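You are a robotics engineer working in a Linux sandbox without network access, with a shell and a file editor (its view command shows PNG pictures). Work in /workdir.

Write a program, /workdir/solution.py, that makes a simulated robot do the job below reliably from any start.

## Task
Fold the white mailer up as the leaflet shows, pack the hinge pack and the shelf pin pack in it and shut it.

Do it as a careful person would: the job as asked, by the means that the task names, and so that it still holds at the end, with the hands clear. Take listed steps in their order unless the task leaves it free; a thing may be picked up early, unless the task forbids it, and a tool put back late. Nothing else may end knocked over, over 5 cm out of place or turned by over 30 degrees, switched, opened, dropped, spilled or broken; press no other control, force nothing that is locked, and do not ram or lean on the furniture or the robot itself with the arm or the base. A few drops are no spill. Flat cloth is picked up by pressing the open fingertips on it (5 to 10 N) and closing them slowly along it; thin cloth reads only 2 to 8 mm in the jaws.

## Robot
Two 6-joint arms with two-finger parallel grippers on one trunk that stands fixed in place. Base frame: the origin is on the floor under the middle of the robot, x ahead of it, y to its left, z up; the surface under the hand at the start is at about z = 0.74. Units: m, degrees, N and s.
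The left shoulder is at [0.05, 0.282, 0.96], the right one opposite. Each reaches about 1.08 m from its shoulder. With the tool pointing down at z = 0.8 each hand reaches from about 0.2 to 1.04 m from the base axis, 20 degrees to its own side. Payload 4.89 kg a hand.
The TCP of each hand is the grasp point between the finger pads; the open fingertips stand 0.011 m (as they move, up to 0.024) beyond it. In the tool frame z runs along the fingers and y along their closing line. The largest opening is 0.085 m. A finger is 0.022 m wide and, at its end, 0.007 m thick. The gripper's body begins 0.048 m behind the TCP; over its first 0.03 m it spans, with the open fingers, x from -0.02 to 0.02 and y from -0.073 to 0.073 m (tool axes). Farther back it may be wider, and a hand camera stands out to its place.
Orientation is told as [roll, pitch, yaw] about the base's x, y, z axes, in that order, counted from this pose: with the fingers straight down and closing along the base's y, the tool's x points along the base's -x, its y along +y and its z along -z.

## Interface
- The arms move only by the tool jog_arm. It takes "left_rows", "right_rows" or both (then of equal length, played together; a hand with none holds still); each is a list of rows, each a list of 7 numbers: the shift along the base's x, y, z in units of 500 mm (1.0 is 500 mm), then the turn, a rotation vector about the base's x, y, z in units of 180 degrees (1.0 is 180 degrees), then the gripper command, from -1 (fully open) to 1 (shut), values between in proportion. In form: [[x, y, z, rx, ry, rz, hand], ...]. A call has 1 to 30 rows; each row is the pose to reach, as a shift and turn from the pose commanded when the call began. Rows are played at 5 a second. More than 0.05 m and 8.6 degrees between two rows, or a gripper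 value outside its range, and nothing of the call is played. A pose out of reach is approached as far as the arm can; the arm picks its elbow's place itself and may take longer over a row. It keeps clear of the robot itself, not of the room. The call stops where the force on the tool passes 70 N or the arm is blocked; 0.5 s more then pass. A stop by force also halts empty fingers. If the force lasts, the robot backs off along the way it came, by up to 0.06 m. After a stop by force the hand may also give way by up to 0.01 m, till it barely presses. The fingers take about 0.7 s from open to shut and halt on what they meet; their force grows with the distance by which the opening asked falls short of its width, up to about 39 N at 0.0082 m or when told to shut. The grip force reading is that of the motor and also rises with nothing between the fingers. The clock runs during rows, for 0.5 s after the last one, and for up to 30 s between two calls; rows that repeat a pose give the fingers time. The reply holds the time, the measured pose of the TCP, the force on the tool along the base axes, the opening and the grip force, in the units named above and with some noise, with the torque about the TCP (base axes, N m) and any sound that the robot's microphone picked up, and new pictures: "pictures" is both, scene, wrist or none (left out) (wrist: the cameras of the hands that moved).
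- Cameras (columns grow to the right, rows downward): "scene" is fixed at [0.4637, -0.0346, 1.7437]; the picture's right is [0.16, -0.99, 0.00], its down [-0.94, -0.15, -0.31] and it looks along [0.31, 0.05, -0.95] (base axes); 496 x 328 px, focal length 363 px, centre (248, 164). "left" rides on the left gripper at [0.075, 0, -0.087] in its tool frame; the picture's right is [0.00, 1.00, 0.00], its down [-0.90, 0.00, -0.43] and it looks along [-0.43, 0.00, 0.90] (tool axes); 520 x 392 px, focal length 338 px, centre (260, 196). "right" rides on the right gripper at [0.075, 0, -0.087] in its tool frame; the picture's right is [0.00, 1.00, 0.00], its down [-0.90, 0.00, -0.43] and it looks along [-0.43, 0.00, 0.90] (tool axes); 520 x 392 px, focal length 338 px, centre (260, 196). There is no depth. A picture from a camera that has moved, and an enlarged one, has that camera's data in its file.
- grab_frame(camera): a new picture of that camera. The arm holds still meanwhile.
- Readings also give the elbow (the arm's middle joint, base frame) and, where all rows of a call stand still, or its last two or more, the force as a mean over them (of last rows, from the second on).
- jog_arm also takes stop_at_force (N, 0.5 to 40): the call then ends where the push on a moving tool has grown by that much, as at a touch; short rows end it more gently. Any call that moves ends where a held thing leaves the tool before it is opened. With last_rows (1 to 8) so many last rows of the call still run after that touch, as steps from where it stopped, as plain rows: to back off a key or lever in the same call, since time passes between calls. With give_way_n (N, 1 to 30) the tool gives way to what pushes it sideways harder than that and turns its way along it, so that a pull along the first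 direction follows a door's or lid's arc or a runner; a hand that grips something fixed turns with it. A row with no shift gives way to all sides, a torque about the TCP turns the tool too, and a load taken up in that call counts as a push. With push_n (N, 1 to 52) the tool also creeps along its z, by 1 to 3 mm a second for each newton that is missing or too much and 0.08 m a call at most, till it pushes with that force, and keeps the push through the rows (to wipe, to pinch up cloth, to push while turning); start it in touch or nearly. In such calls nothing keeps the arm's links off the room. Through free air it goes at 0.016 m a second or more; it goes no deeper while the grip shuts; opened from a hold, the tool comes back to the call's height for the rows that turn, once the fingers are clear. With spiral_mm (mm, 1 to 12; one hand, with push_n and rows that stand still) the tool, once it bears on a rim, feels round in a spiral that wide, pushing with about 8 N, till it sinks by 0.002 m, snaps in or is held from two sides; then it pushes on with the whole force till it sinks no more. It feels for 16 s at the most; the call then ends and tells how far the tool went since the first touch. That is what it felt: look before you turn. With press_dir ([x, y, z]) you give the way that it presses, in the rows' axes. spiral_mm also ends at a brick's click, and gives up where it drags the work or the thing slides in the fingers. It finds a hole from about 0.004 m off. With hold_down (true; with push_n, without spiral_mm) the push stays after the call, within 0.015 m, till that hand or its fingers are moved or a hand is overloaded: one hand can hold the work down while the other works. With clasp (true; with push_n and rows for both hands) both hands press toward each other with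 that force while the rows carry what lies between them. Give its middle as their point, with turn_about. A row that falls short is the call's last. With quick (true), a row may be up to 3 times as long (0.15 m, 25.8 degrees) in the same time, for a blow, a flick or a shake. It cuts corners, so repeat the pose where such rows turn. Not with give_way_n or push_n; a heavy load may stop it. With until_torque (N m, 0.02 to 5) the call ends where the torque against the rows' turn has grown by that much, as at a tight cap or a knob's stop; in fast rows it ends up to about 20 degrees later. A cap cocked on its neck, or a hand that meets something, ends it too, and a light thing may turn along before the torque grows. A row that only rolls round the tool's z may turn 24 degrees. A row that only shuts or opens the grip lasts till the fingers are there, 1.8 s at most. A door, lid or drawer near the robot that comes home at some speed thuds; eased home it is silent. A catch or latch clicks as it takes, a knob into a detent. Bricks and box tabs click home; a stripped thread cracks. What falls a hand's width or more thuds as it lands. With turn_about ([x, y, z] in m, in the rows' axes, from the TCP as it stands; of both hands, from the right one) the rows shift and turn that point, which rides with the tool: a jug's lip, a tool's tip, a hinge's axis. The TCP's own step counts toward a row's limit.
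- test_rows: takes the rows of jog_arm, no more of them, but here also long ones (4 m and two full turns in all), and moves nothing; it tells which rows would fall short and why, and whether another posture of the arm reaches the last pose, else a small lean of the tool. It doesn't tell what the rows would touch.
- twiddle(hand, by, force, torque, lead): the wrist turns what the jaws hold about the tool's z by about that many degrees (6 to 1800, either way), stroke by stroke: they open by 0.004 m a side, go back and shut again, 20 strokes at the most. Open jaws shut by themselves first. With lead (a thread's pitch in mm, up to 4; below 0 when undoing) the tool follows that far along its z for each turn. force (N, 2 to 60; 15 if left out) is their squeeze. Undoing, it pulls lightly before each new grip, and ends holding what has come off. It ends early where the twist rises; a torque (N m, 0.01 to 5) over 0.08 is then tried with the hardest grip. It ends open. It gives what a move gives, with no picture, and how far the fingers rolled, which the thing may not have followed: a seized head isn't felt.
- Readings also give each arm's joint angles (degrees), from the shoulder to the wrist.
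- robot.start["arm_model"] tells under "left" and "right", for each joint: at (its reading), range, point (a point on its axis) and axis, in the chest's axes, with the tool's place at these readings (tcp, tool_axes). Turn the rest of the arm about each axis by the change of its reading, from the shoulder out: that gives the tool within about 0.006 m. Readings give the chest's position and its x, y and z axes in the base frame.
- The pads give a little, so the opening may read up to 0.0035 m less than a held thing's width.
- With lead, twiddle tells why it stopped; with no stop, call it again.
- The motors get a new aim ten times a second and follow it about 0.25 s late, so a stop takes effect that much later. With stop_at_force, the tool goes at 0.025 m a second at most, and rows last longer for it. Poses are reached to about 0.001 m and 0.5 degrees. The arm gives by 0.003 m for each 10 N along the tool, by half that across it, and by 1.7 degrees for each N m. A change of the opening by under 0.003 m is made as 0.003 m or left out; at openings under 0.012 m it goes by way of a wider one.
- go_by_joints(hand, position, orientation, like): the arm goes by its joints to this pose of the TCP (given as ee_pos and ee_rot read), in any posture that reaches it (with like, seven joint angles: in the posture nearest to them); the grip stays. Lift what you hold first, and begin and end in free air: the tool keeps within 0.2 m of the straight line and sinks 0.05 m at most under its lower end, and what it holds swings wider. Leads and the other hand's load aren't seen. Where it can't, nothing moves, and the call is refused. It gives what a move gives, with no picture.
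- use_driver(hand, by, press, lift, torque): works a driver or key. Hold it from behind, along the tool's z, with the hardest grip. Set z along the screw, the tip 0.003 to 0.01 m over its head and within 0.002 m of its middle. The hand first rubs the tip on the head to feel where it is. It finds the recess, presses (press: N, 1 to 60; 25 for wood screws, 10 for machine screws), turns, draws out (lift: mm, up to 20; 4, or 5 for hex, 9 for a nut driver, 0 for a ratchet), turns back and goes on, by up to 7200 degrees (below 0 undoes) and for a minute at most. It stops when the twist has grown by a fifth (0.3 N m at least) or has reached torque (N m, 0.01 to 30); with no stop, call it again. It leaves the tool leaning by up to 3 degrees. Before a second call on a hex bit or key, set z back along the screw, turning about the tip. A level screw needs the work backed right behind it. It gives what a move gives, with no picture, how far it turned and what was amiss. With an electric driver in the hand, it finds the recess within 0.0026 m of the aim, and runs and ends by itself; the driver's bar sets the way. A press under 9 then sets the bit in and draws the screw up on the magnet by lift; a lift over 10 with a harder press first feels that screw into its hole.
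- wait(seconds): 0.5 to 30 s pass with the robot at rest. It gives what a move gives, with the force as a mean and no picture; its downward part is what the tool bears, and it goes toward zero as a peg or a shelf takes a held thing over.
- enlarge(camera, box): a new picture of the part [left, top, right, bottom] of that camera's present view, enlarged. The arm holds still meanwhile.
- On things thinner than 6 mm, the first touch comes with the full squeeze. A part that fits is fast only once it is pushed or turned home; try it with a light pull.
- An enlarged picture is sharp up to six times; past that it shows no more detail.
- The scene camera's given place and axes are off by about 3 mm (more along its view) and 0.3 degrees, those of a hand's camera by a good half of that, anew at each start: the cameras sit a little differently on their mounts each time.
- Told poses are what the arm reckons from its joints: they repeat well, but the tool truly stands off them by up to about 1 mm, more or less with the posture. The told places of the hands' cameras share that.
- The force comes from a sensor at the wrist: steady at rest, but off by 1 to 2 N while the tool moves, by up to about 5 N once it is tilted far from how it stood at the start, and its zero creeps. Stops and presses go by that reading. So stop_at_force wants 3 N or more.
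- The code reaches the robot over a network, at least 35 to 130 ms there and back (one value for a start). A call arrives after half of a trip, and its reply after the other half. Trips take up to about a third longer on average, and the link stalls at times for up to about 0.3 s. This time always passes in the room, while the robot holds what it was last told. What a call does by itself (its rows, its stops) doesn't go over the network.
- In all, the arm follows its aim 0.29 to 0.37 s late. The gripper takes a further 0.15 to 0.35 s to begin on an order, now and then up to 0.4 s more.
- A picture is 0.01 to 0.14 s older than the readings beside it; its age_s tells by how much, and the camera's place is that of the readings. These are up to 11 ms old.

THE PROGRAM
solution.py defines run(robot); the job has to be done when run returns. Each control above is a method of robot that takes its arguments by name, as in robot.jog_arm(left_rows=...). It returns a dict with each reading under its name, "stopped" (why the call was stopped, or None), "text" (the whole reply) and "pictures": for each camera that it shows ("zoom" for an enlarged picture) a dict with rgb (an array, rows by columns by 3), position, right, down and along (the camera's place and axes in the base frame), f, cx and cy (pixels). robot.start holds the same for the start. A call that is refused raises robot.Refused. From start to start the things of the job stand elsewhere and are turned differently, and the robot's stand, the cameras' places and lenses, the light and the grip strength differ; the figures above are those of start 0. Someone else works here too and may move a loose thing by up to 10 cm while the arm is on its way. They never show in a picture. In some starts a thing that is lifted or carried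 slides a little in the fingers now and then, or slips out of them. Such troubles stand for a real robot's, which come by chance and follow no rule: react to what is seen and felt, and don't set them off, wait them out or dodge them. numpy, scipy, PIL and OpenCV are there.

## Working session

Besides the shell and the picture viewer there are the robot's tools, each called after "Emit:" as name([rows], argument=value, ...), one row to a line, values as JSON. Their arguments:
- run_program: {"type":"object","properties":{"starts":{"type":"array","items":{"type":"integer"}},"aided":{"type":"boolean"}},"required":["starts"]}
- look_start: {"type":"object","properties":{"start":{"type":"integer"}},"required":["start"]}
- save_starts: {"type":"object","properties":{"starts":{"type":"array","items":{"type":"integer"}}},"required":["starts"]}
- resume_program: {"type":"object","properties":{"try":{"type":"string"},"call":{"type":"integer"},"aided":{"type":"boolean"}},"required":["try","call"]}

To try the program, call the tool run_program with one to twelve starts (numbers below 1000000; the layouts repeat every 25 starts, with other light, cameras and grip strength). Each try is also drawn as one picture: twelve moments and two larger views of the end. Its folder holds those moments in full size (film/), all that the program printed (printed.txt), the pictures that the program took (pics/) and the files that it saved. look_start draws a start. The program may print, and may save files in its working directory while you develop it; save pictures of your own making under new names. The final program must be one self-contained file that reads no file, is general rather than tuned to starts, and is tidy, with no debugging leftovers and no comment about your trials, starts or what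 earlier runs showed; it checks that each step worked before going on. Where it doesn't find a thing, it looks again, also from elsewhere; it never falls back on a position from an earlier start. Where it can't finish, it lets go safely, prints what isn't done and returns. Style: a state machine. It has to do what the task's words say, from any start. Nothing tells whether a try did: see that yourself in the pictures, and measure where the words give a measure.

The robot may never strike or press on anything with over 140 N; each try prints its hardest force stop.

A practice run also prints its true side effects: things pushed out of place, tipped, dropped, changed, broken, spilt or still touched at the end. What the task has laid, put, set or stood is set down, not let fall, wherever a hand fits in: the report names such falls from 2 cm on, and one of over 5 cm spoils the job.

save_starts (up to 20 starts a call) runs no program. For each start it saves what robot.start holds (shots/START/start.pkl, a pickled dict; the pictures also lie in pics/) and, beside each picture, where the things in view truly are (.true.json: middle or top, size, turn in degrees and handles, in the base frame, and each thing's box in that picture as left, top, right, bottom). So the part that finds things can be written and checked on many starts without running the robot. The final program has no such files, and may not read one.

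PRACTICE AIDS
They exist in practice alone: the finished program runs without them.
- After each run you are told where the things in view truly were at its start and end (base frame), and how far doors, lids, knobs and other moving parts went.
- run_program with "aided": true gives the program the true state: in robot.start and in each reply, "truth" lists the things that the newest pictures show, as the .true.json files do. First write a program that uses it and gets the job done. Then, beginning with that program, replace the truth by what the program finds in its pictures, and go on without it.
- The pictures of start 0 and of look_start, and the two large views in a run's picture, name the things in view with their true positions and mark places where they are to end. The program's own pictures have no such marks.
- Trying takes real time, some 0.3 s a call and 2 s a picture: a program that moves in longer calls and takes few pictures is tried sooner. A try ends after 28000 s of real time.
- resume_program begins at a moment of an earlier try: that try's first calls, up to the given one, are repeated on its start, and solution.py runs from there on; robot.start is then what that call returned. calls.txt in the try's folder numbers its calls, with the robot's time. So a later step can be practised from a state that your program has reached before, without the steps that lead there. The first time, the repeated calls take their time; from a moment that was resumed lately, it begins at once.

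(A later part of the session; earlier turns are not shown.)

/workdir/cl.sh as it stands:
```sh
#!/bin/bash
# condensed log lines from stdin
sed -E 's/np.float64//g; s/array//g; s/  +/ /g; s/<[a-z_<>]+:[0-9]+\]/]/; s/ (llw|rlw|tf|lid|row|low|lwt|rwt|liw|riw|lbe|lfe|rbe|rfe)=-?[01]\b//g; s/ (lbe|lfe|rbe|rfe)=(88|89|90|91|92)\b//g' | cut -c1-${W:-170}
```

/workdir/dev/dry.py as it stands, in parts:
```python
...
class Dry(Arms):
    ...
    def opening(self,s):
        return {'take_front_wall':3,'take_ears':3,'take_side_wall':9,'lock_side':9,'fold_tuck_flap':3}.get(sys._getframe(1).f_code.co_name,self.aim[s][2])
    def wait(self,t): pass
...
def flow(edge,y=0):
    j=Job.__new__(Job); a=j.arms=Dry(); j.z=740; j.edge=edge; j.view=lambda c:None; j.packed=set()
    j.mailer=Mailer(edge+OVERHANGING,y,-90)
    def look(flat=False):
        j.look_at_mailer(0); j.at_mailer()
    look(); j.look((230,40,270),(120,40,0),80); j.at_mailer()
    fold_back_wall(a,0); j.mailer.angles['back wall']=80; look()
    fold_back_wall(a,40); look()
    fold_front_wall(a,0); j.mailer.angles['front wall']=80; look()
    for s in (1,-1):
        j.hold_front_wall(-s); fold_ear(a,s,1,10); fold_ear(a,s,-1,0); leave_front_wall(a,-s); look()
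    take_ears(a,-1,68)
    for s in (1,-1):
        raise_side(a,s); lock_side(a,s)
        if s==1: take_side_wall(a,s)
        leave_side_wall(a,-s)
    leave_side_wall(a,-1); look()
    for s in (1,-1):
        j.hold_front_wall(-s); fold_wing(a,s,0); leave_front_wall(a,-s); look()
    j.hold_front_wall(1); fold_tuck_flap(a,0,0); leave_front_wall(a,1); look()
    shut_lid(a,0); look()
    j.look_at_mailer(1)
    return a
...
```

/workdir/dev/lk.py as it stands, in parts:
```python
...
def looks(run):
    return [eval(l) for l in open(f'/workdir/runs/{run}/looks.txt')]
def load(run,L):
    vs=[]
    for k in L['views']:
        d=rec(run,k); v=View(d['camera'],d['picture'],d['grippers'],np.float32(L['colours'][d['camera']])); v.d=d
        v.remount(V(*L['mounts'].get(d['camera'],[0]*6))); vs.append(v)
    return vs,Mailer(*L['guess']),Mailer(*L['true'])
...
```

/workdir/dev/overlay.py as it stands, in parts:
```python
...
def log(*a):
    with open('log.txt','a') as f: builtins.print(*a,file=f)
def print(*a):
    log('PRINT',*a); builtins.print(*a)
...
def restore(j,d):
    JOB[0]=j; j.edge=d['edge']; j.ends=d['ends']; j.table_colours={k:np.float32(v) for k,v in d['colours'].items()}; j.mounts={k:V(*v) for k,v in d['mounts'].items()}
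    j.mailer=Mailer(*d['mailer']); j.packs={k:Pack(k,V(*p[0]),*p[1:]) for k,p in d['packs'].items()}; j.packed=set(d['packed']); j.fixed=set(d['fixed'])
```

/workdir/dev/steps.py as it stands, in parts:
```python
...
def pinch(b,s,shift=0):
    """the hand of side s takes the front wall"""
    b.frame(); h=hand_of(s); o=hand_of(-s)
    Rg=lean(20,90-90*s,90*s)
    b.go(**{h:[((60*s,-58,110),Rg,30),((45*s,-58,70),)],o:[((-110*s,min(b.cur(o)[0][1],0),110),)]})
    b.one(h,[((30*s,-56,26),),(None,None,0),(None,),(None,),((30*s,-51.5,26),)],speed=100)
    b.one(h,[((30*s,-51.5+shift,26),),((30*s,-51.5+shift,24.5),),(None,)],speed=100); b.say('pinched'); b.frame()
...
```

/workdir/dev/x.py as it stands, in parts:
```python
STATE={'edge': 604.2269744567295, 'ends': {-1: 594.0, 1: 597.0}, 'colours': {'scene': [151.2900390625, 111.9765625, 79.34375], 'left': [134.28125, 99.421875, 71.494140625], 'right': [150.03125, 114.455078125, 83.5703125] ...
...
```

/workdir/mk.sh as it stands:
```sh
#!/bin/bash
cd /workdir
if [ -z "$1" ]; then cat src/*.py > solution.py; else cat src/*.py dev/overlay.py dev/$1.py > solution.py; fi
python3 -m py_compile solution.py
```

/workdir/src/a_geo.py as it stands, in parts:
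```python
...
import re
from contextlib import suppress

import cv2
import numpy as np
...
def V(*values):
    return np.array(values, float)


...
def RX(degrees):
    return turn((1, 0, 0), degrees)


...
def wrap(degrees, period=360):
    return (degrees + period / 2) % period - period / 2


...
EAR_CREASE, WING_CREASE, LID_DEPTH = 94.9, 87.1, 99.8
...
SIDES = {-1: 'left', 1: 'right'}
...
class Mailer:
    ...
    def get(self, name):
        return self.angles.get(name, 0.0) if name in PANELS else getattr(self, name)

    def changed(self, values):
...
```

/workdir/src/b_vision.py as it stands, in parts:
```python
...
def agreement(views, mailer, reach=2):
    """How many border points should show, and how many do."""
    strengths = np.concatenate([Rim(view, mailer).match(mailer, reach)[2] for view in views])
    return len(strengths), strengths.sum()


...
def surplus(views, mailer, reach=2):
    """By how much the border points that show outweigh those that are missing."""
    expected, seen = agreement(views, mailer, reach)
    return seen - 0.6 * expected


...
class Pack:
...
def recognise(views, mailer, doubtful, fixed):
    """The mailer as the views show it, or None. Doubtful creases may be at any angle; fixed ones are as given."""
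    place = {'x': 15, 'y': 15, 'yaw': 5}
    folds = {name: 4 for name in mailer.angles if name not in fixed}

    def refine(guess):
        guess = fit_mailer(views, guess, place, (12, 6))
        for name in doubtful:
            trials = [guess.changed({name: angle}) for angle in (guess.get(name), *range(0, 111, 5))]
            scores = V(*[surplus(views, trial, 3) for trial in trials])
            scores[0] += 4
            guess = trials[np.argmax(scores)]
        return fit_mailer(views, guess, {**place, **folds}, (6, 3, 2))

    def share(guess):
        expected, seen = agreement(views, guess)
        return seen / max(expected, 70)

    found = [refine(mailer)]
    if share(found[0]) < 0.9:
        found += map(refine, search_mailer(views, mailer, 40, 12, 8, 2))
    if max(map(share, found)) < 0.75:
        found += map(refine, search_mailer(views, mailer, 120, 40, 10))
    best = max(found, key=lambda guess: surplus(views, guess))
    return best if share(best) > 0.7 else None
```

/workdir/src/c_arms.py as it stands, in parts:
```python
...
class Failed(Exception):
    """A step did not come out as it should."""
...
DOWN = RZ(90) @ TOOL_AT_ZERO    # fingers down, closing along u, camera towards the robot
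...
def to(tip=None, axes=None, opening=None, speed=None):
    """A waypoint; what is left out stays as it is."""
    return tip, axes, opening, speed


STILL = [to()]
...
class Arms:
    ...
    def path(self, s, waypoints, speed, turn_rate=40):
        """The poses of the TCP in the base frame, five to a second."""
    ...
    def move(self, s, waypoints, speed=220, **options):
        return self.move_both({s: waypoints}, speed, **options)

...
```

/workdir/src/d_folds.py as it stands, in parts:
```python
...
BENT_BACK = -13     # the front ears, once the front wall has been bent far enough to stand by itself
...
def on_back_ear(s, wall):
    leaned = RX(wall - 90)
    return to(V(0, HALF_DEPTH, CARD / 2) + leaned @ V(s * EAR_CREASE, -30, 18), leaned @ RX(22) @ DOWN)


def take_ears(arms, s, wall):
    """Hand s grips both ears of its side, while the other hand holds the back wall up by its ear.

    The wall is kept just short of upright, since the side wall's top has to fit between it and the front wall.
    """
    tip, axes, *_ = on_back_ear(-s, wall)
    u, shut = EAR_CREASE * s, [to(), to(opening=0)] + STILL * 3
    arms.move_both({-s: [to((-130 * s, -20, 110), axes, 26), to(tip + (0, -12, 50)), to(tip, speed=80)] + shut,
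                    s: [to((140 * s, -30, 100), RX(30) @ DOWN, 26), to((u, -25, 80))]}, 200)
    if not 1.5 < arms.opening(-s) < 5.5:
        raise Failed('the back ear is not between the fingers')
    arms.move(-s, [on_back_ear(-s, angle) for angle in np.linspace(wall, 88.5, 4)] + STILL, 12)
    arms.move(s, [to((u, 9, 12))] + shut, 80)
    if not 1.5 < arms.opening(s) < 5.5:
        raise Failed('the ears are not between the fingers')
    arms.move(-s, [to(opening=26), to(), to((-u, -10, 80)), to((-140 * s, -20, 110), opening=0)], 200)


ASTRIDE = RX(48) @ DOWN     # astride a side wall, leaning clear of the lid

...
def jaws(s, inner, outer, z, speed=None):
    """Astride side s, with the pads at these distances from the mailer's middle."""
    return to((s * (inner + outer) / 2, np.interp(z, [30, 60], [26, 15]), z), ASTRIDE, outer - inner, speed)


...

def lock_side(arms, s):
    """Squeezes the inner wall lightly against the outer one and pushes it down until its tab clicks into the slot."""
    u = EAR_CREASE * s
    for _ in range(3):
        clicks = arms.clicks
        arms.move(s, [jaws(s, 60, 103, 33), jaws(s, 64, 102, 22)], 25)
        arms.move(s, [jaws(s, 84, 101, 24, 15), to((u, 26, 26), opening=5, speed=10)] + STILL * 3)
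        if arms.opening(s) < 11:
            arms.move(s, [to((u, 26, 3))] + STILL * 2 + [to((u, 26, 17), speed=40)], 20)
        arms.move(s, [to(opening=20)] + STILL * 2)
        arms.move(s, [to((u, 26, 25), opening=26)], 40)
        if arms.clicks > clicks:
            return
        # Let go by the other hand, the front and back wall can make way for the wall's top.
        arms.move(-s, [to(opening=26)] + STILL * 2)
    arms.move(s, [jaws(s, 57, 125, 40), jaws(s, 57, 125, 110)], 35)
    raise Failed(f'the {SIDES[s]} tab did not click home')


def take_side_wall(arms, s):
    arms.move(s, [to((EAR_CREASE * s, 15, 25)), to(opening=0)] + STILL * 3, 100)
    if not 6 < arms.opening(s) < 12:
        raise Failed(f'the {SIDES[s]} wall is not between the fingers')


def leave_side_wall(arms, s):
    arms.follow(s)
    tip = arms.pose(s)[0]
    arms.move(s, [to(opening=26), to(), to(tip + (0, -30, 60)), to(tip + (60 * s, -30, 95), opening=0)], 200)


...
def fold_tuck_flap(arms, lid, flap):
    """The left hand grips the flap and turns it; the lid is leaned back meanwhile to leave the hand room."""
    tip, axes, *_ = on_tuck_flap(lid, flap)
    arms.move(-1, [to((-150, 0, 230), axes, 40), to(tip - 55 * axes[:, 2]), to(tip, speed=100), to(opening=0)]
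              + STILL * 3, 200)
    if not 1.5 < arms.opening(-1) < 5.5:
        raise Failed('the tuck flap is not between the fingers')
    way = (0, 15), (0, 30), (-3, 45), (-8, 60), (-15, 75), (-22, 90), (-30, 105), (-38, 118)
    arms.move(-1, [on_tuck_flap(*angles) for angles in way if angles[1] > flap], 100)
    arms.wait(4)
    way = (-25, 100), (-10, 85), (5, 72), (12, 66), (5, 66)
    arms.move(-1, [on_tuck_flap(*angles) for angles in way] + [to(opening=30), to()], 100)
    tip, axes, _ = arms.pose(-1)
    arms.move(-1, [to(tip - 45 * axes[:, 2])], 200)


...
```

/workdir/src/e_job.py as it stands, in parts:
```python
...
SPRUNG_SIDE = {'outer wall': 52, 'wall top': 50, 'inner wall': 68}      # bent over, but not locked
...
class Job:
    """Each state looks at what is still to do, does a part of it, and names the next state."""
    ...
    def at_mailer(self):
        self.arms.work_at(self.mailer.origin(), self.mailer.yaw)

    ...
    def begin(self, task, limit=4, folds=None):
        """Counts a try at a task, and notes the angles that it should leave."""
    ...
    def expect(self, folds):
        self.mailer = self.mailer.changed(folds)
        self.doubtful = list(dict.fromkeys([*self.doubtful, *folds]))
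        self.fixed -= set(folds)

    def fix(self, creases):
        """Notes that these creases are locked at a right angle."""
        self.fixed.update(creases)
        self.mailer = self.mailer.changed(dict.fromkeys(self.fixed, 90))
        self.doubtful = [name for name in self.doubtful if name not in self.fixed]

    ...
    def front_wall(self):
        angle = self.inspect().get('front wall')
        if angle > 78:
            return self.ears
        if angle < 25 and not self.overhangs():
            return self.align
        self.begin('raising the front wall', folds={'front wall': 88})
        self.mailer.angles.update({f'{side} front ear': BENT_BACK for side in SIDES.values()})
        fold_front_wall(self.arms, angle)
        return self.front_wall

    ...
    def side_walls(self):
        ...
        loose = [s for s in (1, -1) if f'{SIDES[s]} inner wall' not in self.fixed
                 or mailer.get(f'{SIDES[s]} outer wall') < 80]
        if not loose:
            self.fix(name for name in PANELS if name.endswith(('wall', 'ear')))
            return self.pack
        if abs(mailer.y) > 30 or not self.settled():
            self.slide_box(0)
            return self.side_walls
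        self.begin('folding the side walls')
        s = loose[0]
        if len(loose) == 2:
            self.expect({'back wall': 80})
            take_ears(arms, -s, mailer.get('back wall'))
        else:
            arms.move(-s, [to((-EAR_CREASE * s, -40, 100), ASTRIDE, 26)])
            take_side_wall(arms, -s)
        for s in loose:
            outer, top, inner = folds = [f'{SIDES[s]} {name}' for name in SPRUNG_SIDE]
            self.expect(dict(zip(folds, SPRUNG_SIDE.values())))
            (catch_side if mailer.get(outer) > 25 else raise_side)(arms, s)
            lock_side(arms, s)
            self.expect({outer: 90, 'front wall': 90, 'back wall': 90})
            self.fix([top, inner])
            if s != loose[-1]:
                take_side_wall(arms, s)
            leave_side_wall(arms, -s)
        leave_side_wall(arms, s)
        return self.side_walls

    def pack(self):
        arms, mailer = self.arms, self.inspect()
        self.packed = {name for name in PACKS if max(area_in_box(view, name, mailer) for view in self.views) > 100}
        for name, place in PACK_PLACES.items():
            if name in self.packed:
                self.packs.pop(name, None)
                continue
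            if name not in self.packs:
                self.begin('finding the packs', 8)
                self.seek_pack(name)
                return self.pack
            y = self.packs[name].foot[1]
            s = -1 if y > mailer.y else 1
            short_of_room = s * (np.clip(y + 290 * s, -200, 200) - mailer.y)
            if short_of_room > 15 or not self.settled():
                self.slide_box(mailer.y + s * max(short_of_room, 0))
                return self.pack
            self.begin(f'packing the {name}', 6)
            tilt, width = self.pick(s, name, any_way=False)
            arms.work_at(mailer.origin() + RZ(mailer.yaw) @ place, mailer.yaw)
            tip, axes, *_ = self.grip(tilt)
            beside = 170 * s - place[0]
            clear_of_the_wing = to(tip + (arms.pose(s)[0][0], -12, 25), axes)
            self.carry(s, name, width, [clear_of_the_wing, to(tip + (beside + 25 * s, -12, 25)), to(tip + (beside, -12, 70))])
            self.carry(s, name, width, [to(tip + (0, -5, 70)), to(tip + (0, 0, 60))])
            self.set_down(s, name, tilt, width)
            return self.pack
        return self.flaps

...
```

Emit:
resume_program(try="046_start14", call=154, aided=true)

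```text
start 14: the program ran to its end; ended at 629 s after 139 calls; force stops 0; side effects: none; picture: runs/056_start14/film.png
truly, at the start (base frame, m): white mailer middle [0.871, 0.059, 0.741], turned 116.0 degrees; hinge pack middle [0.863, 0.273, 0.749], turned 118.0 degrees; white mailer inside top [0.868, 0.057, 0.743], turned 116.0 degrees; shelf pin pack middle [0.832, -0.308, 0.749], turned 62.0 degrees; white mailer right inner wall middle [0.79, 0.223, 0.741], turned to 0.0 degrees (shut 90.0, open 0.0); white mailer right wall top middle [0.802, 0.197, 0.741], turned to -0.0 degrees (shut 90.0, open 0.0); white mailer right back ear middle [0.751, 0.13, 0.741], turned to 0.0 degrees (shut 90.0, open 0.0); white mailer right outer wall middle [0.816, 0.171, 0.741], turned to -0.0 degrees (shut 90.0, open 0.0); white mailer tuck flap middle [0.668, -0.042, 0.741], turned to -0.0 degrees (shut 90.0, open 0.0); white mailer right lid wing middle [0.685, 0.085, 0.741], turned to 0.0 degrees (shut 90.0, open 0.0); white mailer right front ear middle [0.888, 0.198, 0.741], turned to -0.0 degrees (shut 90.0, open 0.0); white mailer left lid wing middle [0.779, -0.105, 0.741], turned to 0.0 degrees (shut 90.0, open 0.0); white mailer lid middle [0.733, -0.01, 0.741], turned to -0.0 degrees (shut 90.0, open 0.0); white mailer back wall middle [0.801, 0.024, 0.741], turned to -0.0 degrees (shut 90.0, open 0.0)
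truly, at the end (base frame, m): white mailer middle [0.698, -0.004, 0.741], turned -90.0 degrees; hinge pack middle [0.711, 0.385, 0.749], turned 180.0 degrees; white mailer inside top [0.702, -0.004, 0.743], turned -90.0 degrees; shelf pin pack middle [0.708, -0.385, 0.749], turned 0.0 degrees; white mailer right inner wall middle [0.698, -0.159, 0.782], turned to 66.1 degrees (shut 90.0, open 0.0)
truly, parts that move: white mailer right inner wall turns from 90 (shut) to 0 (open) degrees: 0 at the start, 0 to 133.7 on the way, 66.1 at the end; white mailer right wall top turns from 90 (shut) to 0 (open) degrees: -0 at the start, -0.5 to 75.4 on the way, 14 at the end; white mailer right back ear turns from 90 (shut) to 0 (open) degrees: 0 at the start, 0 to 94.9 on the way, 89.7 at the end; white mailer right outer wall turns from 90 (shut) to 0 (open) degrees: -0 at the start, -0 to 90.5 on the way, 12.6 at the end; white mailer tuck flap turns from 90 (shut) to 0 (open) degrees: -0 at the start, -0.9 to -0 on the way, -0.8 at the end; white mailer right lid wing turns from 90 (shut) to 0 (open) degrees: 0 at the start, 0 to 0.6 on the way, 0.5 at the end; white mailer right front ear turns from 90 (shut) to 0 (open) degrees: -0 at the start, -0 to 98.6 on the way, 91.8 at the end; white mailer left lid wing turns from 90 (shut) to 0 (open) degrees: 0 at the start, 0 to 0.8 on the way, 0.7 at the end
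In "side_walls", the right tab did not click home.
In "side_walls", the ears are not between the fingers.
In "side_walls", the mailer is not seen on the table.
In "side_walls", the right tab did not click home.
In "side_walls", the right tab did not click home.
GIVEN UP folding the side walls did not succeed in 4 tries
```

```bash
cd /workdir && cat runs/056_start14/log.txt | W=150 ./cl.sh | grep -v "fold_ear\|raise_hands\|take_front\|leave_front" | grep -v "raise_side:86[0-5]" | head -50
```

```text
LOOK [1, 2] 0.95/539 err [ 1.2 -0.4 -0.6] guess [ 1.1 -0.4 -0.5] lfe=95/92 
BEGIN folding the side walls call 3
[4 302s take_ears:823] l:-95.4,-25.0,80.2 F 1.0,-0.5,-1.7 w25.9 g0 r:95.3,29.4,28.1 F -0.4,-0.4,0.8 w2.7 g40 | bw=69 @1,-0,2 y-91
[5 305s take_ears:827] r:95.5,22.1,20.2 F -0.7,-0.4,0.7 w2.7 g39 | bw=87 fw=79 @-0,1,2 y-91
[6 308s take_ears:828] l:-95.4,9.2,12.4 F 1.6,-0.6,-1.4 w3.2 g40 | @-0,1,2 y-91
[7 312s take_ears:831] r:140.5,-20.3,109.9 F -1.2,-0.6,0.5 w0.0 g36 | bw=87 fw=79 @-0,2,2 y-91
[12 322s raise_side:866] r:58.9,14.8,72.6 F 0.7,-0.8,2.6 w0.0 g36 | rfe=94 riw=15 row=90 rwt=66 @-1,2,2 y-91
[13 325s raise_side:868] r:84.7,15.3,72.1 F -1.5,-0.5,1.8 w52.4 g0 | riw=10 row=87 rwt=75 @-0,2,2 y-91
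[14 326s raise_side:869] r:83.8,19.6,47.5 F -1.1,-1.1,3.2 w52.4 g0 | rfe=93 riw=45 row=88 rwt=74 @-0,3,1 y-90
[15 328s lock_side:883] r:83.3,25.9,25.0 F -0.6,-1.4,7.3 w38.1 g1 | rfe=93 riw=78 row=90 rwt=69 @-0,3,1 y-90
[16 331s lock_side:884] r:95.4,26.2,25.4 F -1.3,-0.3,-0.4 w9.7 g15 | riw=113 row=90 rwt=67 @1,3,2 y-90
[17 334s lock_side:886] r:94.7,27.1,20.7 F -2.9,-0.3,4.9 w9.2 g20 | riw=118 row=90 rwt=62 @-0,3,2 y-90
[18 336s lock_side:887] r:94.9,26.4,19.6 F 0.0,-2.3,6.4 w20.5 g1 | riw=113 row=90 rwt=60 @-0,4,2 y-90
[19 337s lock_side:888] r:94.6,25.9,24.4 F -1.9,-0.5,-0.5 w26.5 g1 | riw=108 row=89 rwt=58 @1,3,2 y-90
[20 340s lock_side:892] l:-95.4,9.2,12.7 F 0.8,0.0,-1.1 w25.7 g0 | bw=80 lbe=84 lfe=85 riw=100 row=89 rwt=58 @7,3,1 y-91
[21 342s lock_side:883] r:83.2,26.3,24.8 F -0.6,-0.2,7.1 w38.1 g1 | bw=79 lbe=84 lfe=85 riw=92 row=88 rwt=56 @-0,5,1 y-91
[22 344s lock_side:884] r:95.3,26.4,25.6 F -0.5,-1.0,-0.6 w9.2 g22 | lbe=84 lfe=85 riw=120 row=90 rwt=60 @1,3,4 y-90
[23 347s lock_side:886] r:94.9,27.0,21.0 F -0.1,0.8,7.9 w9.2 g22 | lbe=84 lfe=85 riw=119 row=90 rwt=60 @-0,4,2 y-91
[24 349s lock_side:887] r:95.0,26.1,19.3 F -1.7,-1.0,4.9 w20.5 g0 | lbe=84 lfe=85 riw=115 row=90 rwt=57 @-0,4,1 y-91
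[25 350s lock_side:888] r:95.2,26.0,24.3 F -0.5,-0.7,-0.1 w26.5 g1 | bw=80 lbe=84 lfe=85 riw=102 row=89 rwt=56 @7,6,2 y-92
[26 352s lock_side:892] l:-95.4,9.3,12.7 F 0.9,0.0,-1.3 w25.7 g0 | bw=80 lbe=84 lfe=85 riw=102 row=89 rwt=56 @7,6,2 y-92
[27 354s lock_side:883] r:83.4,26.2,25.1 F -0.7,-1.1,6.8 w37.5 g1 | bw=79 lbe=84 lfe=85 riw=96 row=88 rwt=52 @-2,6,1 y-92
[28 356s lock_side:884] r:94.6,26.3,26.1 F -1.1,-0.6,-0.1 w9.2 g20 | lbe=84 lfe=85 riw=121 row=90 rwt=59 @-0,4,5 y-91
[29 359s lock_side:886] r:95.0,26.7,20.8 F -2.1,-0.1,7.7 w9.2 g20 | lbe=84 lfe=85 riw=120 row=90 rwt=59 @-0,4,2 y-90
[30 361s lock_side:887] r:95.2,26.1,19.2 F 0.1,-1.9,5.8 w20.5 g0 | lbe=84 lfe=85 riw=114 row=90 rwt=57 @1,4,1 y-91
[31 362s lock_side:888] r:94.6,25.9,24.5 F -1.0,-1.3,-0.3 w26.5 g0 | bw=80 lbe=84 lfe=85 riw=102 row=89 rwt=56 @7,6,2 y-92
[32 364s lock_side:892] l:-95.4,9.3,12.7 F 1.0,-0.2,-1.3 w25.7 g0 | bw=80 lbe=84 lfe=85 riw=102 row=89 rwt=56 @7,6,2 y-92
[33 367s lock_side:893] r:91.3,15.1,110.6 F -1.4,-1.0,0.2 w68.9 g0 | fw=79 lbe=84 lfe=85 rbe=87 rfe=87 riw=71 row=52 rwt=40 @-4,6,1 y-92
PRINT In "side_walls", the right tab did not click home.
[34 369s let_go:1479] l:-95.5,-26.1,72.7 F 1.0,0.2,-1.7 w45.6 g0 | fw=79 lbe=84 lfe=85 rbe=87 rfe=87 riw=71 row=52 rwt=40 @-4,6,1 y-92
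[35 371s let_go:1479] r:91.4,-36.4,157.0 F -0.1,-0.1,-0.5 w85.3 g0 | fw=79 lbe=84 lfe=85 rfe=87 riw=71 rwt=40 @-4,6,1 y-92
LOOK [3, 4] 0.92/573 err [0.6 0.4 0. ] guess [-5.8 -3.4 1.4] bw=81/78/87 lfe=95/85 row=50/52 rwt=49/40 riw=64/71 
BEGIN folding the side walls call 38
[39 382s take_ears:823] l:-95.2,-25.4,79.5 F 0.6,0.2,-1.4 w25.9 g0 r:96.2,25.9,28.6 F 3.1,-0.2,11.8 w3.5 g16 | bw=72 fw=67 lbe=84 lfe=152 rbe=71 rfe=8
[40 384s take_ears:827] r:95.5,24.6,27.1 F 2.6,4.5,16.1 w3.2 g15 | bw=72 fw=67 lbe=84 lfe=152 rbe=71 rfe=87 riw=91 row=20 @-56,4,35 y-91 tilt20
[41 388s take_ears:828] l:-94.6,9.0,11.6 F 1.2,-0.2,-2.4 w0.0 g36 r:95.3,24.3,27.1 F 2.5,3.8,15.7 w3.2 g15 | bw=72 fw=67 lbe=84 rbe=71 rfe=87 riw=91 @
PRINT In "side_walls", the ears are not between the fingers.
[42 390s let_go:1479] l:-94.4,-26.9,72.3 F 0.8,0.0,-2.0 w20.0 g0 r:95.3,24.3,27.1 F 2.4,4.1,15.9 w3.2 g15 | bw=72 fw=67 lbe=84 rbe=71 rfe=87 riw=91 @-
[43 394s let_go:1479] r:95.1,-3.9,85.1 F -0.3,-0.7,0.5 w22.7 g0 | bw=72 fw=67 lbe=84 rbe=71 rfe=87 riw=71 row=13 rwt=12 @-63,5,2 y-91
LOOK [5, 6] none
LOOK [7, 8] none
BEGIN finding the mailer call 49
PRINT In "side_walls", the mailer is not seen on the table.
LOOK [10, 11] none
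LOOK [12, 13] 0.70/534 err [-0.3 0.5 -0.7] guess [ -7.4 -62.6 -1. ] bw=72/72 fw=77/67 lfe=95/92 riw=64/71 
BEGIN sliding the box call 57
LOOK [14, 15] 0.72/529 err [0.7 0.3 0.4] guess [-1.8 2. 0.3]/71 lfe=96/91 row=42/14 rwt=51/12 riw=65/71 
BEGIN folding the side walls call 65
[66 459s take_ears:823] l:-95.1,-24.8,80.0 F 0.9,-0.2,-1.9 w26.5 g0 r:95.0,28.2,27.5 F 0.1,0.0,1.3 w2.7 g40 | bw=79 fw=79 lbe=84 rfe=87 riw=70 row=13 
[67 462s take_ears:827] r:95.1,22.1,20.6 F -0.1,-0.5,3.2 w2.7 g40 | bw=91 fw=76 lbe=84 rfe=86 riw=70 row=13 rwt=13 @-0,17,4 y-92 tilt3
```

```bash
cd /workdir && sed -n '150,176p' runs/056_start14/calls.txt | cut -c1-110; cat runs/056_start14/state003.txt | grep -o "'mailer': ([^{]*"
```

```text
150 287.7 s jog_arm
151 291.4 s jog_arm
152 295.4 s jog_arm
153 295.5 s grab_frame
154 295.6 s grab_frame
155 296.5 s jog_arm
156 296.6 s grab_frame
157 296.6 s grab_frame
158 301.9 s jog_arm
159 304.8 s jog_arm
160 308.3 s jog_arm
161 311.7 s jog_arm
162 314.6 s jog_arm
163 315.7 s jog_arm
164 316.8 s jog_arm
165 319.4 s jog_arm
166 322.1 s jog_arm
167 325.0 s jog_arm
168 326.4 s jog_arm
169 328.5 s jog_arm
170 331.0 s jog_arm
171 333.6 s jog_arm
172 335.7 s jog_arm
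173 337.2 s jog_arm
174 339.5 s jog_arm
175 341.6 s jog_arm
176 344.0 s jog_arm
'mailer': (705.1987276249863, 0.5512683025028167, -90.55137637969392, 740.0, 
```

```bash
cd /workdir && (echo "STATE=$(cat runs/056_start14/state003.txt)"; cat <<'E'
def run(robot):
    job=Job(robot); restore(job,STATE); arms=job.arms; job.at_mailer()
    s=1; u=EAR_CREASE
    for inner in (72,60):
        arms.move(s, [jaws(s, inner, 102, 24)], 25)
        arms.move(s, [jaws(s, inner, 102, 14)]+STILL*2, 20)
        arms.move(s, [jaws(s, inner, 102, 3)]+STILL*8, 20)
        arms.move(s, [jaws(s, inner, 102, 20)]+STILL, 20)
        arms.move(s, [jaws(s, 84, 101, 22, 15), to((u, 26, 24), opening=5, speed=10)] + STILL * 3)
        arms.move(s, [to((u, 26, 3))] + STILL * 2 + [to((u, 26, 17), speed=40)], 20)
        arms.move(s, [to(opening=20)] + STILL * 2)
        arms.move(s, [to((u, 26, 25), opening=26)], 40)
        if arms.clicks: break
E
) > dev/x.py; ./mk.sh x
```

```text
(no output)
```

Emit:
resume_program(try="056_start14", call=174, aided=true)

```text
start 14: the program ran to its end; ended at 372 s after 16 calls; force stops 0; side effects: mailer right side is still touched; mailer right inner is still touched; picture: runs/057_start14/film.png
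truly, at the start (base frame, m): white mailer middle [0.871, 0.059, 0.741], turned 116.0 degrees; hinge pack middle [0.863, 0.273, 0.749], turned 118.0 degrees; white mailer inside top [0.868, 0.057, 0.743], turned 116.0 degrees; shelf pin pack middle [0.832, -0.308, 0.749], turned 62.0 degrees; white mailer right inner wall middle [0.79, 0.223, 0.741], turned to 0.0 degrees (shut 90.0, open 0.0); white mailer right wall top middle [0.802, 0.197, 0.741], turned to -0.0 degrees (shut 90.0, open 0.0); white mailer right back ear middle [0.751, 0.13, 0.741], turned to 0.0 degrees (shut 90.0, open 0.0); white mailer right outer wall middle [0.816, 0.171, 0.741], turned to -0.0 degrees (shut 90.0, open 0.0); white mailer tuck flap middle [0.668, -0.042, 0.741], turned to -0.0 degrees (shut 90.0, open 0.0); white mailer right lid wing middle [0.685, 0.085, 0.741], turned to 0.0 degrees (shut 90.0, open 0.0); white mailer right front ear middle [0.888, 0.198, 0.741], turned to -0.0 degrees (shut 90.0, open 0.0); white mailer left lid wing middle [0.779, -0.105, 0.741], turned to 0.0 degrees (shut 90.0, open 0.0); white mailer lid middle [0.733, -0.01, 0.741], turned to -0.0 degrees (shut 90.0, open 0.0); white mailer back wall middle [0.801, 0.024, 0.741], turned to -0.0 degrees (shut 90.0, open 0.0)
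truly, at the end (base frame, m): white mailer middle [0.71, -0.007, 0.743], turned -92.0 degrees; hinge pack middle [0.711, 0.385, 0.749], turned 180.0 degrees; white mailer inside top [0.714, -0.007, 0.744], turned -92.0 degrees; shelf pin pack middle [0.708, -0.385, 0.749], turned 0.0 degrees; white mailer right inner wall middle [0.707, -0.09, 0.777], turned to 102.4 degrees (shut 90.0, open 0.0); white mailer right outer wall middle [0.707, -0.105, 0.77], turned to 88.7 degrees (shut 90.0, open 0.0); white mailer right wall top middle [0.707, -0.103, 0.799], turned to 55.8 degrees (shut 90.0, open 0.0); white mailer left front ear middle [0.679, 0.091, 0.77], turned to 84.6 degrees (shut 90.0, open 0.0); white mailer right back ear middle [0.741, -0.103, 0.772], turned to 89.1 degrees (shut 90.0, open 0.0); white mailer left outer wall middle [0.714, 0.118, 0.742], turned to 0.3 degrees (shut 90.0, open 0.0); white mailer right front ear middle [0.673, -0.101, 0.772], turned to 89.1 degrees (shut 90.0, open 0.0); white mailer left back ear middle [0.747, 0.089, 0.77], turned to 84.4 degrees (shut 90.0, open 0.0); white mailer left wall top middle [0.715, 0.148, 0.742], turned to 0.8 degrees (shut 90.0, open 0.0); white mailer left inner wall middle [0.716, 0.177, 0.742], turned to 0.9 degrees (shut 90.0, open 0.0); white mailer right lid wing middle [0.776, -0.114, 0.846], turned to 0.6 degrees (shut 90.0, open 0.0); white mailer back wall middle [0.766, -0.009, 0.769], turned to 80.0 degrees (shut 90.0, open 0.0)
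truly, parts that move: white mailer right inner wall turns from 90 (shut) to 0 (open) degrees: 0 at the start, 0 to 121.1 on the way, 102.4 at the end; white mailer right wall top turns from 90 (shut) to 0 (open) degrees: -0 at the start, -0 to 75.4 on the way, 55.8 at the end; white mailer right back ear turns from 90 (shut) to 0 (open) degrees: 0 at the start, 0 to 95.3 on the way, 89.1 at the end; white mailer right outer wall turns from 90 (shut) to 0 (open) degrees: -0 at the start, -0 to 91.2 on the way, 88.7 at the end; white mailer tuck flap turns from 90 (shut) to 0 (open) degrees: -0 at the start, -0.9 to -0 on the way, -0.9 at the end; white mailer right lid wing turns from 90 (shut) to 0 (open) degrees: 0 at the start, 0 to 0.6 on the way, 0.6 at the end; white mailer right front ear turns from 90 (shut) to 0 (open) degrees: -0 at the start, -0 to 95.3 on the way, 89.1 at the end; white mailer left lid wing turns from 90 (shut) to 0 (open) degrees: 0 at the start, 0 to 0.8 on the way, 0.7 at the end
```

```bash
cd /workdir && cat runs/057_start14/log.txt | W=170 ./cl.sh
```

```text
[1 341s run:1600] r:87.6,26.7,24.9 F 0.8,-0.4,2.5 w29.7 g1 | bw=79 lbe=84 lfe=85 riw=96 row=89 rwt=57 @1,6,1 y-92
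[2 343s run:1601] r:87.7,26.2,24.0 F 1.4,0.3,22.1 w30.0 g1 | bw=79 lbe=84 lfe=85 riw=97 row=89 rwt=57 @1,6,1 y-92
[3 346s run:1602] r:86.4,24.9,17.1 F 0.0,-2.5,33.1 w30.5 g3 | bw=79 lbe=84 lfe=85 rbe=95 rfe=95 riw=91 row=91 rwt=65 @0,6,1 y-92
[4 348s run:1603] r:87.2,26.3,19.6 F -0.3,-1.4,1.0 w29.7 g0 | bw=79 lbe=84 lfe=85 rbe=93 rfe=93 riw=91 row=90 rwt=65 @0,7,1 y-93
[5 350s run:1604] r:95.2,26.9,24.0 F -0.8,-0.8,-0.6 w9.2 g24 | lbe=84 lfe=85 riw=117 row=90 rwt=63 @-0,4,5 y-91
[6 352s run:1605] r:95.1,27.2,20.2 F 0.2,0.9,6.3 w9.2 g24 | lbe=84 lfe=85 riw=117 row=90 rwt=62 @-0,4,2 y-91
[7 354s run:1606] r:94.7,26.4,19.1 F -0.3,-1.0,4.6 w20.5 g1 | lbe=84 lfe=85 riw=111 row=90 rwt=61 @-0,4,1 y-91
[8 356s run:1607] r:94.8,26.1,25.3 F -0.7,-0.5,-0.3 w26.5 g1 | bw=81 lbe=84 lfe=85 riw=100 row=88 rwt=58 @6,6,3 y-92 tilt1
[9 357s run:1600] r:81.7,25.8,25.5 F 0.3,0.0,2.8 w42.1 g1 | bw=79 lbe=84 lfe=85 riw=89 row=89 rwt=52 @0,8,1 y-93
[10 359s run:1601] r:81.6,25.5,24.1 F 0.2,-0.8,23.5 w42.1 g1 | bw=79 lbe=84 lfe=85 riw=88 row=89 rwt=53 @0,8,2 y-93
[11 362s run:1602] r:81.9,24.3,18.5 F 1.2,-4.4,35.5 w43.2 g4 | bw=79 lbe=84 lfe=85 rbe=94 rfe=93 riw=85 row=91 rwt=60 @-1,8,2 y-94 tilt1
[12 364s run:1603] r:81.3,25.8,20.7 F 0.0,-1.5,3.7 w42.1 g1 | bw=79 lbe=84 lfe=85 riw=85 row=90 rwt=59 @-1,9,1 y-94
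[13 366s run:1604] r:95.1,26.2,23.8 F -0.8,-0.3,-0.7 w9.2 g24 | lbe=84 lfe=85 riw=121 row=90 rwt=58 @-0,2,5 y-90
[14 369s run:1605] r:94.8,26.8,20.2 F -0.5,-1.2,6.6 w9.2 g24 | lbe=84 lfe=85 riw=121 row=90 rwt=59 @-0,3,2 y-90
[15 371s run:1606] r:94.8,26.2,19.5 F 0.0,-2.4,5.6 w20.0 g1 | lbe=84 lfe=85 riw=115 row=90 rwt=57 @-0,3,1 y-91
[16 372s run:1607] r:95.3,26.3,24.9 F -0.6,-0.5,0.0 w26.5 g1 | bw=80 lbe=84 lfe=85 riw=102 row=89 rwt=56 @8,5,3 y-92 tilt1
```

```bash
cd /workdir && cat dev/lk.py; python3 - <<'E'
import glob,ast,numpy as np,re
# back wall error at the look before the side walls
for f in sorted(glob.glob('runs/0[3-5]*/log.txt')):
    L=open(f).read().split('\n')
    for i,l in enumerate(L):
        if l.startswith('BEGIN folding the side walls') and L[i-1].startswith('LOOK') and 'err' in L[i-1]:
            st=f.replace('log.txt','state%03d.txt'%int(l.split()[-1]))
            try: m=ast.literal_eval(open(st).read())['mailer'][4]
            except Exception as e: continue
            v=re.findall(r'\d+',L[i-1].split(']')[0])
            for k in open(f.replace('log.txt','looks.txt')):
                k=ast.literal_eval(k)
                if k['views']==[int(x) for x in v]: print(f[5:-8],' '.join(f"{n[:2]} {m[n]:.1f}/{k['true'][4][n]:.1f}" for n in ('back wall','front wall')), end=' | ')
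            break
E
```

```text
exec(open('/workdir/dev/vt.py').read())
def looks(run):
    return [eval(l) for l in open(f'/workdir/runs/{run}/looks.txt')]
def load(run,L):
    vs=[]
    for k in L['views']:
        d=rec(run,k); v=View(d['camera'],d['picture'],d['grippers'],np.float32(L['colours'][d['camera']])); v.d=d
        v.remount(V(*L['mounts'].get(d['camera'],[0]*6))); vs.append(v)
    return vs,Mailer(*L['guess']),Mailer(*L['true'])
def find(run,k):
    return [L for L in looks(run) if k in L['views']][0]
042_start30 ba 70.4/70.4 fr 79.4/79.4 | 042_start32 ba 68.5/68.5 fr 78.6/78.6 | 042_start37 ba 72.1/72.1 fr 78.6/78.6 | 043_start19 ba 70.7/69.7 fr 79.5/79.3 | 043_start21 ba 70.3/69.1 fr 76.9/79.8 | 043_start37 ba 74.4/72.3 fr 78.9/79.0 | 043_start4 ba 72.3/71.5 fr 78.0/78.9 | 043_start9 ba 70.9/69.9 fr 78.3/78.8 | 046_start13 ba 70.8/70.0 fr 78.5/79.1 | 046_start14 ba 70.5/69.0 fr 78.0/79.0 | 046_start18 ba 70.1/69.3 fr 78.2/78.7 | 046_start37 ba 73.0/71.9 fr 78.6/78.6 | 046_start7 ba 71.5/71.2 fr 76.5/78.8 | 046_start9 ba 70.8/69.6 fr 78.1/78.7 | 048_start14 ba 80.7/79.0 fr 77.1/79.0 | 050_start14 ba 70.5/69.0 fr 77.6/79.0 | 051_start14 ba 70.5/69.0 fr 77.6/79.0 | 052_start14 ba 69.1/68.1 fr 84.8/85.4 | 055_start14 ba 69.4/68.6 fr 84.5/85.0 | 056_start14 ba 70.6/69.0 fr 77.5/79.0 | 
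```

```bash
cd /workdir && python3 - <<'E'
p='src/d_folds.py'; t=open(p).read()
a=t.index("def take_ears"); b=t.index("ASTRIDE = ")
t=t[:a]+'''def pinch(arms, s, what):
    arms.move(s, [to(opening=0)] + STILL * 3)
    if not 1.5 < arms.opening(s) < 5.5:
        raise Failed(f'{what} is not between the fingers')


def draw_back_wall_up(arms, s, wall):
    """Hand s holds the back wall upright by its ear: a side wall's top fits only between upright walls."""
    tip, axes, *_ = on_back_ear(s, wall)
    arms.move(s, [to((130 * s, -20, 110), axes, 26), to(tip + (0, -12, 50)), to(tip, speed=80)] + STILL, 200)
    pinch(arms, s, 'the back ear')
    arms.move(s, [on_back_ear(s, angle) for angle in np.linspace(wall, 89.5, 4)] + STILL, 12)


def take_ears(arms, s):
    """Hand s grips both ears of its side, which keeps the front and back wall as they stand."""
    u = EAR_CREASE * s
    arms.move(s, [to((140 * s, -30, 100), RX(30) @ DOWN, 26), to((u, -25, 80)), to((u, 9, 12), speed=80)] + STILL, 200)
    pinch(arms, s, 'the pair of ears')


'''+t[b:]
a=t.index("def lock_side"); b=t.index("def take_side_wall")
t=t[:a]+'''def lock_side(arms, s, sprung):
    """Squeezes the inner wall lightly against the outer one and pushes it down until its tab clicks into the slot."""
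    u = EAR_CREASE * s
    for attempt in range(3):
        clicks = arms.clicks
        arms.move(s, [jaws(s, 60, 103, 33), jaws(s, 64, 102, 22)], 25)
        if sprung or attempt:
            # The palm bends the wall's top flat.
            arms.move(s, [jaws(s, 64, 102, 3)] + STILL * 8 + [jaws(s, 64, 102, 20)], 20)
        arms.move(s, [jaws(s, 84, 101, 24, 15), to((u, 26, 26), opening=5, speed=10)] + STILL * 3)
        if arms.opening(s) < 11:
            arms.move(s, [to((u, 26, 3))] + STILL * 2 + [to((u, 26, 17), speed=40)], 20)
        arms.move(s, [to(opening=20)] + STILL * 2)
        arms.move(s, [to((u, 26, 25), opening=26)], 40)
        if arms.clicks > clicks:
            return
    arms.move(s, [jaws(s, 57, 125, 40), jaws(s, 57, 125, 110)], 35)
    raise Failed(f'the {SIDES[s]} tab did not click home')


'''+t[b:]
t=t.replace("def leave_side_wall","def leave_side")
t=t.replace("""    arms.move(-1, [to((-150, 0, 230), axes, 40), to(tip - 55 * axes[:, 2]), to(tip, speed=100), to(opening=0)]
              + STILL * 3, 200)
    if not 1.5 < arms.opening(-1) < 5.5:
        raise Failed('the tuck flap is not between the fingers')
""","""    arms.move(-1, [to((-150, 0, 230), axes, 40), to(tip - 55 * axes[:, 2]), to(tip, speed=100)], 200)
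    pinch(arms, -1, 'the tuck flap')
""")
open(p,'w').write(t)

p='src/e_job.py'; t=open(p).read()
a=t.index("        self.begin('folding the side walls')"); b=t.index("    def pack(self)")
t=t[:a]+'''        self.begin('folding the side walls')
        wall = mailer.get('back wall')
        if len(loose) == 1:
            arms.move(-loose[0], [to((-EAR_CREASE * loose[0], -40, 100), ASTRIDE, 26)])
        for s in loose:
            outer, top, inner = folds = [f'{SIDES[s]} {name}' for name in SPRUNG_SIDE]
            sprung, first = mailer.get(outer) > 25, s != loose[-1]
            if not first:
                take_side_wall(arms, -s)
                if len(loose) == 2:
                    leave_side(arms, s)
            elif sprung:
                take_ears(arms, -s)
            else:
                self.expect({'back wall': 80})
                draw_back_wall_up(arms, s, wall)
                take_ears(arms, -s)
                leave_side(arms, s)
            self.expect(dict(zip(folds, SPRUNG_SIDE.values())))
            (catch_side if sprung else raise_side)(arms, s)
            if first and sprung:
                leave_side(arms, -s)
                draw_back_wall_up(arms, -s, wall)
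            lock_side(arms, s, sprung)
            self.expect({outer: 90, 'front wall': 90, 'back wall': 90})
            self.fix([top, inner])
        for hand in (-s, s):
            leave_side(arms, hand)
        return self.side_walls

'''+t[b:]
t=t.replace("""        if angle > 78:
            return self.ears
""","""        if angle > (82 if self.tries.get('raising the front wall', 0) < 2 else 75):
            return self.ears
""")
t=t.replace("""        self.begin('raising the front wall', folds={'front wall': 88})
        self.mailer.angles.update({f'{side} front ear': BENT_BACK for side in SIDES.values()})
""","""        self.begin('raising the front wall',
                   folds={'front wall': 87, 'left front ear': BENT_BACK, 'right front ear': BENT_BACK})
""")
open(p,'w').write(t)

p='src/b_vision.py'; t=open(p).read()
t=t.replace("def refine(guess):","def refine(guess, unknown=doubtful):").replace("        for name in doubtful:\n            trials","        for name in unknown:\n            trials").replace("range(0, 111, 5)","range(0, 101, 5)")
t=t.replace("""    best = max(found, key=lambda guess: surplus(views, guess))
    return best if share(best) > 0.7 else None""","""    merit = partial(surplus, views)
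    best = max(found, key=merit)
    if share(best) < 0.88:
        best = max(best, refine(best, folds), key=merit)
    return best if share(best) > 0.7 else None""")
open(p,'w').write(t)
p='src/a_geo.py'; t=open(p).read()
t=t.replace("from contextlib import suppress\n","from contextlib import suppress\nfrom functools import partial\n")
open(p,'w').write(t)
p='dev/dry.py'; t=open(p).read()
t=t.replace("'take_ears':3","'pinch':3").replace("take_ears(a,-1,68)","draw_back_wall_up(a,1,68); take_ears(a,-1); leave_side(a,1); draw_back_wall_up(a,-1,68); take_ears(a,-1)").replace("leave_side_wall","leave_side").replace("lock_side(a,s)","lock_side(a,s,True)")
open(p,'w').write(t)
E
python3 dev/dry.py | grep -v "fold_back\|shut_lid"; cat dev/vt.py | head -20
cat > dev/t1.py <<'E'
exec(open('/workdir/dev/lk.py').read())
import time
for run in ('053_start14','056_start14'):
    for L in looks(run):
        vs,g,t=load(run,L); t0=time.time()
        d=L['doubtful']+(['left front ear','right front ear'] if 'front wall' in L['doubtful'] and run[2]=='3' else [])
        m=recognise(vs,g,d,set(L['fixed']))
        if m is None: print(run,L['views'],None); continue
        e,n=agreement(vs,m)
        print(run,L['views'],f'{n/e:.2f}',f'{time.time()-t0:.1f}s',V(m.x-t.x,m.y-t.y,m.yaw-t.yaw).round(1),*[f'{k}={m.get(k):.0f}/{t.get(k):.0f}' for k in t.angles if abs(m.get(k)-t.get(k))>4])
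E
python3 dev/t1.py
```

```text
edge 700 0
edge 700 25
edge 700 -25
edge 500 0
import pickle,glob,time
for f in ('a_geo','b_vision'): exec(open(f'/workdir/src/{f}.py').read())
np.set_printoptions(precision=1,suppress=True,linewidth=200)
def rec(run,k): return pickle.load(open(glob.glob(f'/workdir/runs/{run}/**/v{k:03d}.pkl',recursive=True)[0],'rb'))
def view(run,k,tc=None):
    d=rec(run,k); v=View(d['camera'],d['picture'],d['grippers'],tc); v.d=d; return v
def draw(v,m=None,packs=(),reach=2,sc=1):
    im=cv2.resize(v.rgb.astype(np.uint8),None,fx=sc,fy=sc); hid=cv2.resize(v.hidden,None,fx=sc,fy=sc)>0.5; im[hid]=im[hid]//2+(0,0,90)
    if m is not None:
        r=Rim(v,m); px,_=r.project(m); st=r.match(m,reach)[2]
        for p,s in zip(px,st): cv2.circle(im,tuple(int(x) for x in np.round((p+.5)*sc-.5)),1,(0,200,0) if s>.5 else (255,0,0),-1)
    for p in packs:
        if p is not None:
            for q in v.project(p.corners()): cv2.circle(im,tuple(int(x) for x in np.round((q+.5)*sc-.5)),2,(0,0,255),-1)
    return im
def save(ims,cols,name='/workdir/pics/m.png',scale=1):
    h=max(i.shape[0] for i in ims); w=max(i.shape[1] for i in ims)
    ims=[np.pad(i,((0,h-i.shape[0]),(0,w-i.shape[1]),(0,0))) for i in ims]; ims+=[ims[0]*0]*(-len(ims)%cols)
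    im=np.vstack([np.hstack(ims[i:i+cols]) for i in range(0,len(ims),cols)])
    cv2.imwrite(name,cv2.resize(im,None,fx=scale,fy=scale,interpolation=cv2.INTER_AREA)[...,::-1])
053_start14 [1, 2] 0.98 0.4s [-0.1  0.1  0.2]
053_start14 [3, 4] 0.95 4.6s [ 0.3 -0.  -0.5]
053_start14 [5, 6] 0.94 1.5s [0.1 0.1 0.3]
053_start14 [7, 8] 0.91 7.0s [ 0.9  0.2 -0.1] left front ear=70/-6
053_start14 [9, 10] 0.96 11.0s [ 0.5  0.2 -0.2] left front ear=-17/-6 right front ear=30/-6
053_start14 [11, 12] 0.97 8.0s [ 0.3 -0.6  0. ] left front ear=-16/-6 right front ear=60/-6
053_start14 [13, 14] 0.97 7.8s [0.1 0.2 0.4] left front ear=-16/-6 right front ear=60/-6
053_start14 [15, 16] 0.97 7.8s [ 0.6  0.6 -0.2] left front ear=-16/-6 right front ear=60/-6
056_start14 [1, 2] 0.95 0.3s [ 1.2 -0.4 -0.6]
056_start14 [3, 4] 0.92 2.0s [0.6 0.4 0. ] left front ear=95/85 right wall top=49/40 right inner wall=64/71
056_start14 [5, 6] 0.87 9.5s [ 0.6  0.6 -0.5] right back ear=88/71 left front ear=97/92 right wall top=24/12 right inner wall=60/71
056_start14 [7, 8] 0.88 9.5s [ 0.6  0.4 -0.5] right outer wall=10/50 right wall top=23/49 right inner wall=61/71
056_start14 [10, 11] 0.88 9.3s [ 0.8  0.1 -0.5] right back ear=88/71 left front ear=96/92 right wall top=24/12 right inner wall=60/71
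056_start14 [12, 13] 0.88 9.4s [ 0.5  0.5 -0.5] right outer wall=11/41 right wall top=23/50 right inner wall=61/71
056_start14 [14, 15] 0.91 6.4s [0.4 0.4 0.3] right back ear=80/71 right front ear=2/87 right inner wall=67/71
056_start14 [16, 17] 0.95 10.1s [0.5 0.  0.1] right wall top=35/22 right inner wall=67/79
056_start14 [18, 19] 0.92 0.4s [ 0.4 -0.2 -0.2] left front ear=96/73 right wall top=35/22 right inner wall=67/79
056_start14 [20, 21] 0.94 1.9s [ 1.4  0.3 -0.2] left front ear=96/73
```

```bash
cd /workdir && python3 - <<'E'
p='src/b_vision.py'; t=open(p).read()
t=t.replace("""            trials = [guess.changed({name: angle}) for angle in (guess.get(name), *range(0, 101, 5))]
""","""            angles = range(-20, 101 if guess.get(name) > 10 else 16, 5)
            trials = [guess.changed({name: angle}) for angle in (guess.get(name), *angles)]
""")
open(p,'w').write(t)
E
python3 dev/t1.py | head -8
cat > dev/t2.py <<'E'
exec(open('/workdir/dev/lk.py').read())
import sys,os
from multiprocessing import Pool
def one(a):
    run,L=a; vs,g,t=load(run,L)
    m=recognise(vs,g,L['doubtful'],set(L['fixed']))
    if m is None: return f"{run} {L['views']} None"
    e,n=agreement(vs,m); d=V(m.x-t.x,m.y-t.y,wrap(m.yaw-t.yaw))
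    bad=[f'{k}={m.get(k):.0f}/{t.get(k):.0f}' for k in t.angles if abs(m.get(k)-t.get(k))>6 and k in L['fresh']]
    if bad or n/e<0.88 or abs(d).max()>2.5: return f"{run} {L['views']} {n/e:.2f} {d.round(1)} {bad}"
jobs=[(os.path.basename(r),L) for p in sys.argv[1:] for r in sorted(glob.glob('/workdir/runs/'+p+'_*')) if os.path.exists(r+'/looks.txt') for L in looks(os.path.basename(r)) if L['guess'][4]]
with Pool(4) as p:
    for r in p.imap(one,jobs):
        if r: print(r)
print(len(jobs))
E
nproc; time python3 dev/t2.py 043 046 052 055
```

```text
053_start14 [1, 2] 0.98 0.3s [-0.1  0.1  0.2]
053_start14 [3, 4] 0.95 3.3s [ 0.3 -0.  -0.5]
053_start14 [5, 6] 0.94 1.2s [0.1 0.1 0.3]
053_start14 [7, 8] 0.94 5.2s [ 1.   0.1 -0. ]
053_start14 [9, 10] 0.97 11.0s [ 0.5  0.2 -0.2] left front ear=-17/-6
053_start14 [11, 12] 0.98 7.7s [ 0.2 -0.6  0. ] left front ear=-15/-6
053_start14 [13, 14] 0.98 8.2s [0.  0.2 0.4]
053_start14 [15, 16] 0.98 8.4s [ 0.6  0.6 -0.2]
2
Still running in the background as job /tmp/bash_jobs.1000/5412ffaa09fa (pid 7873).
```

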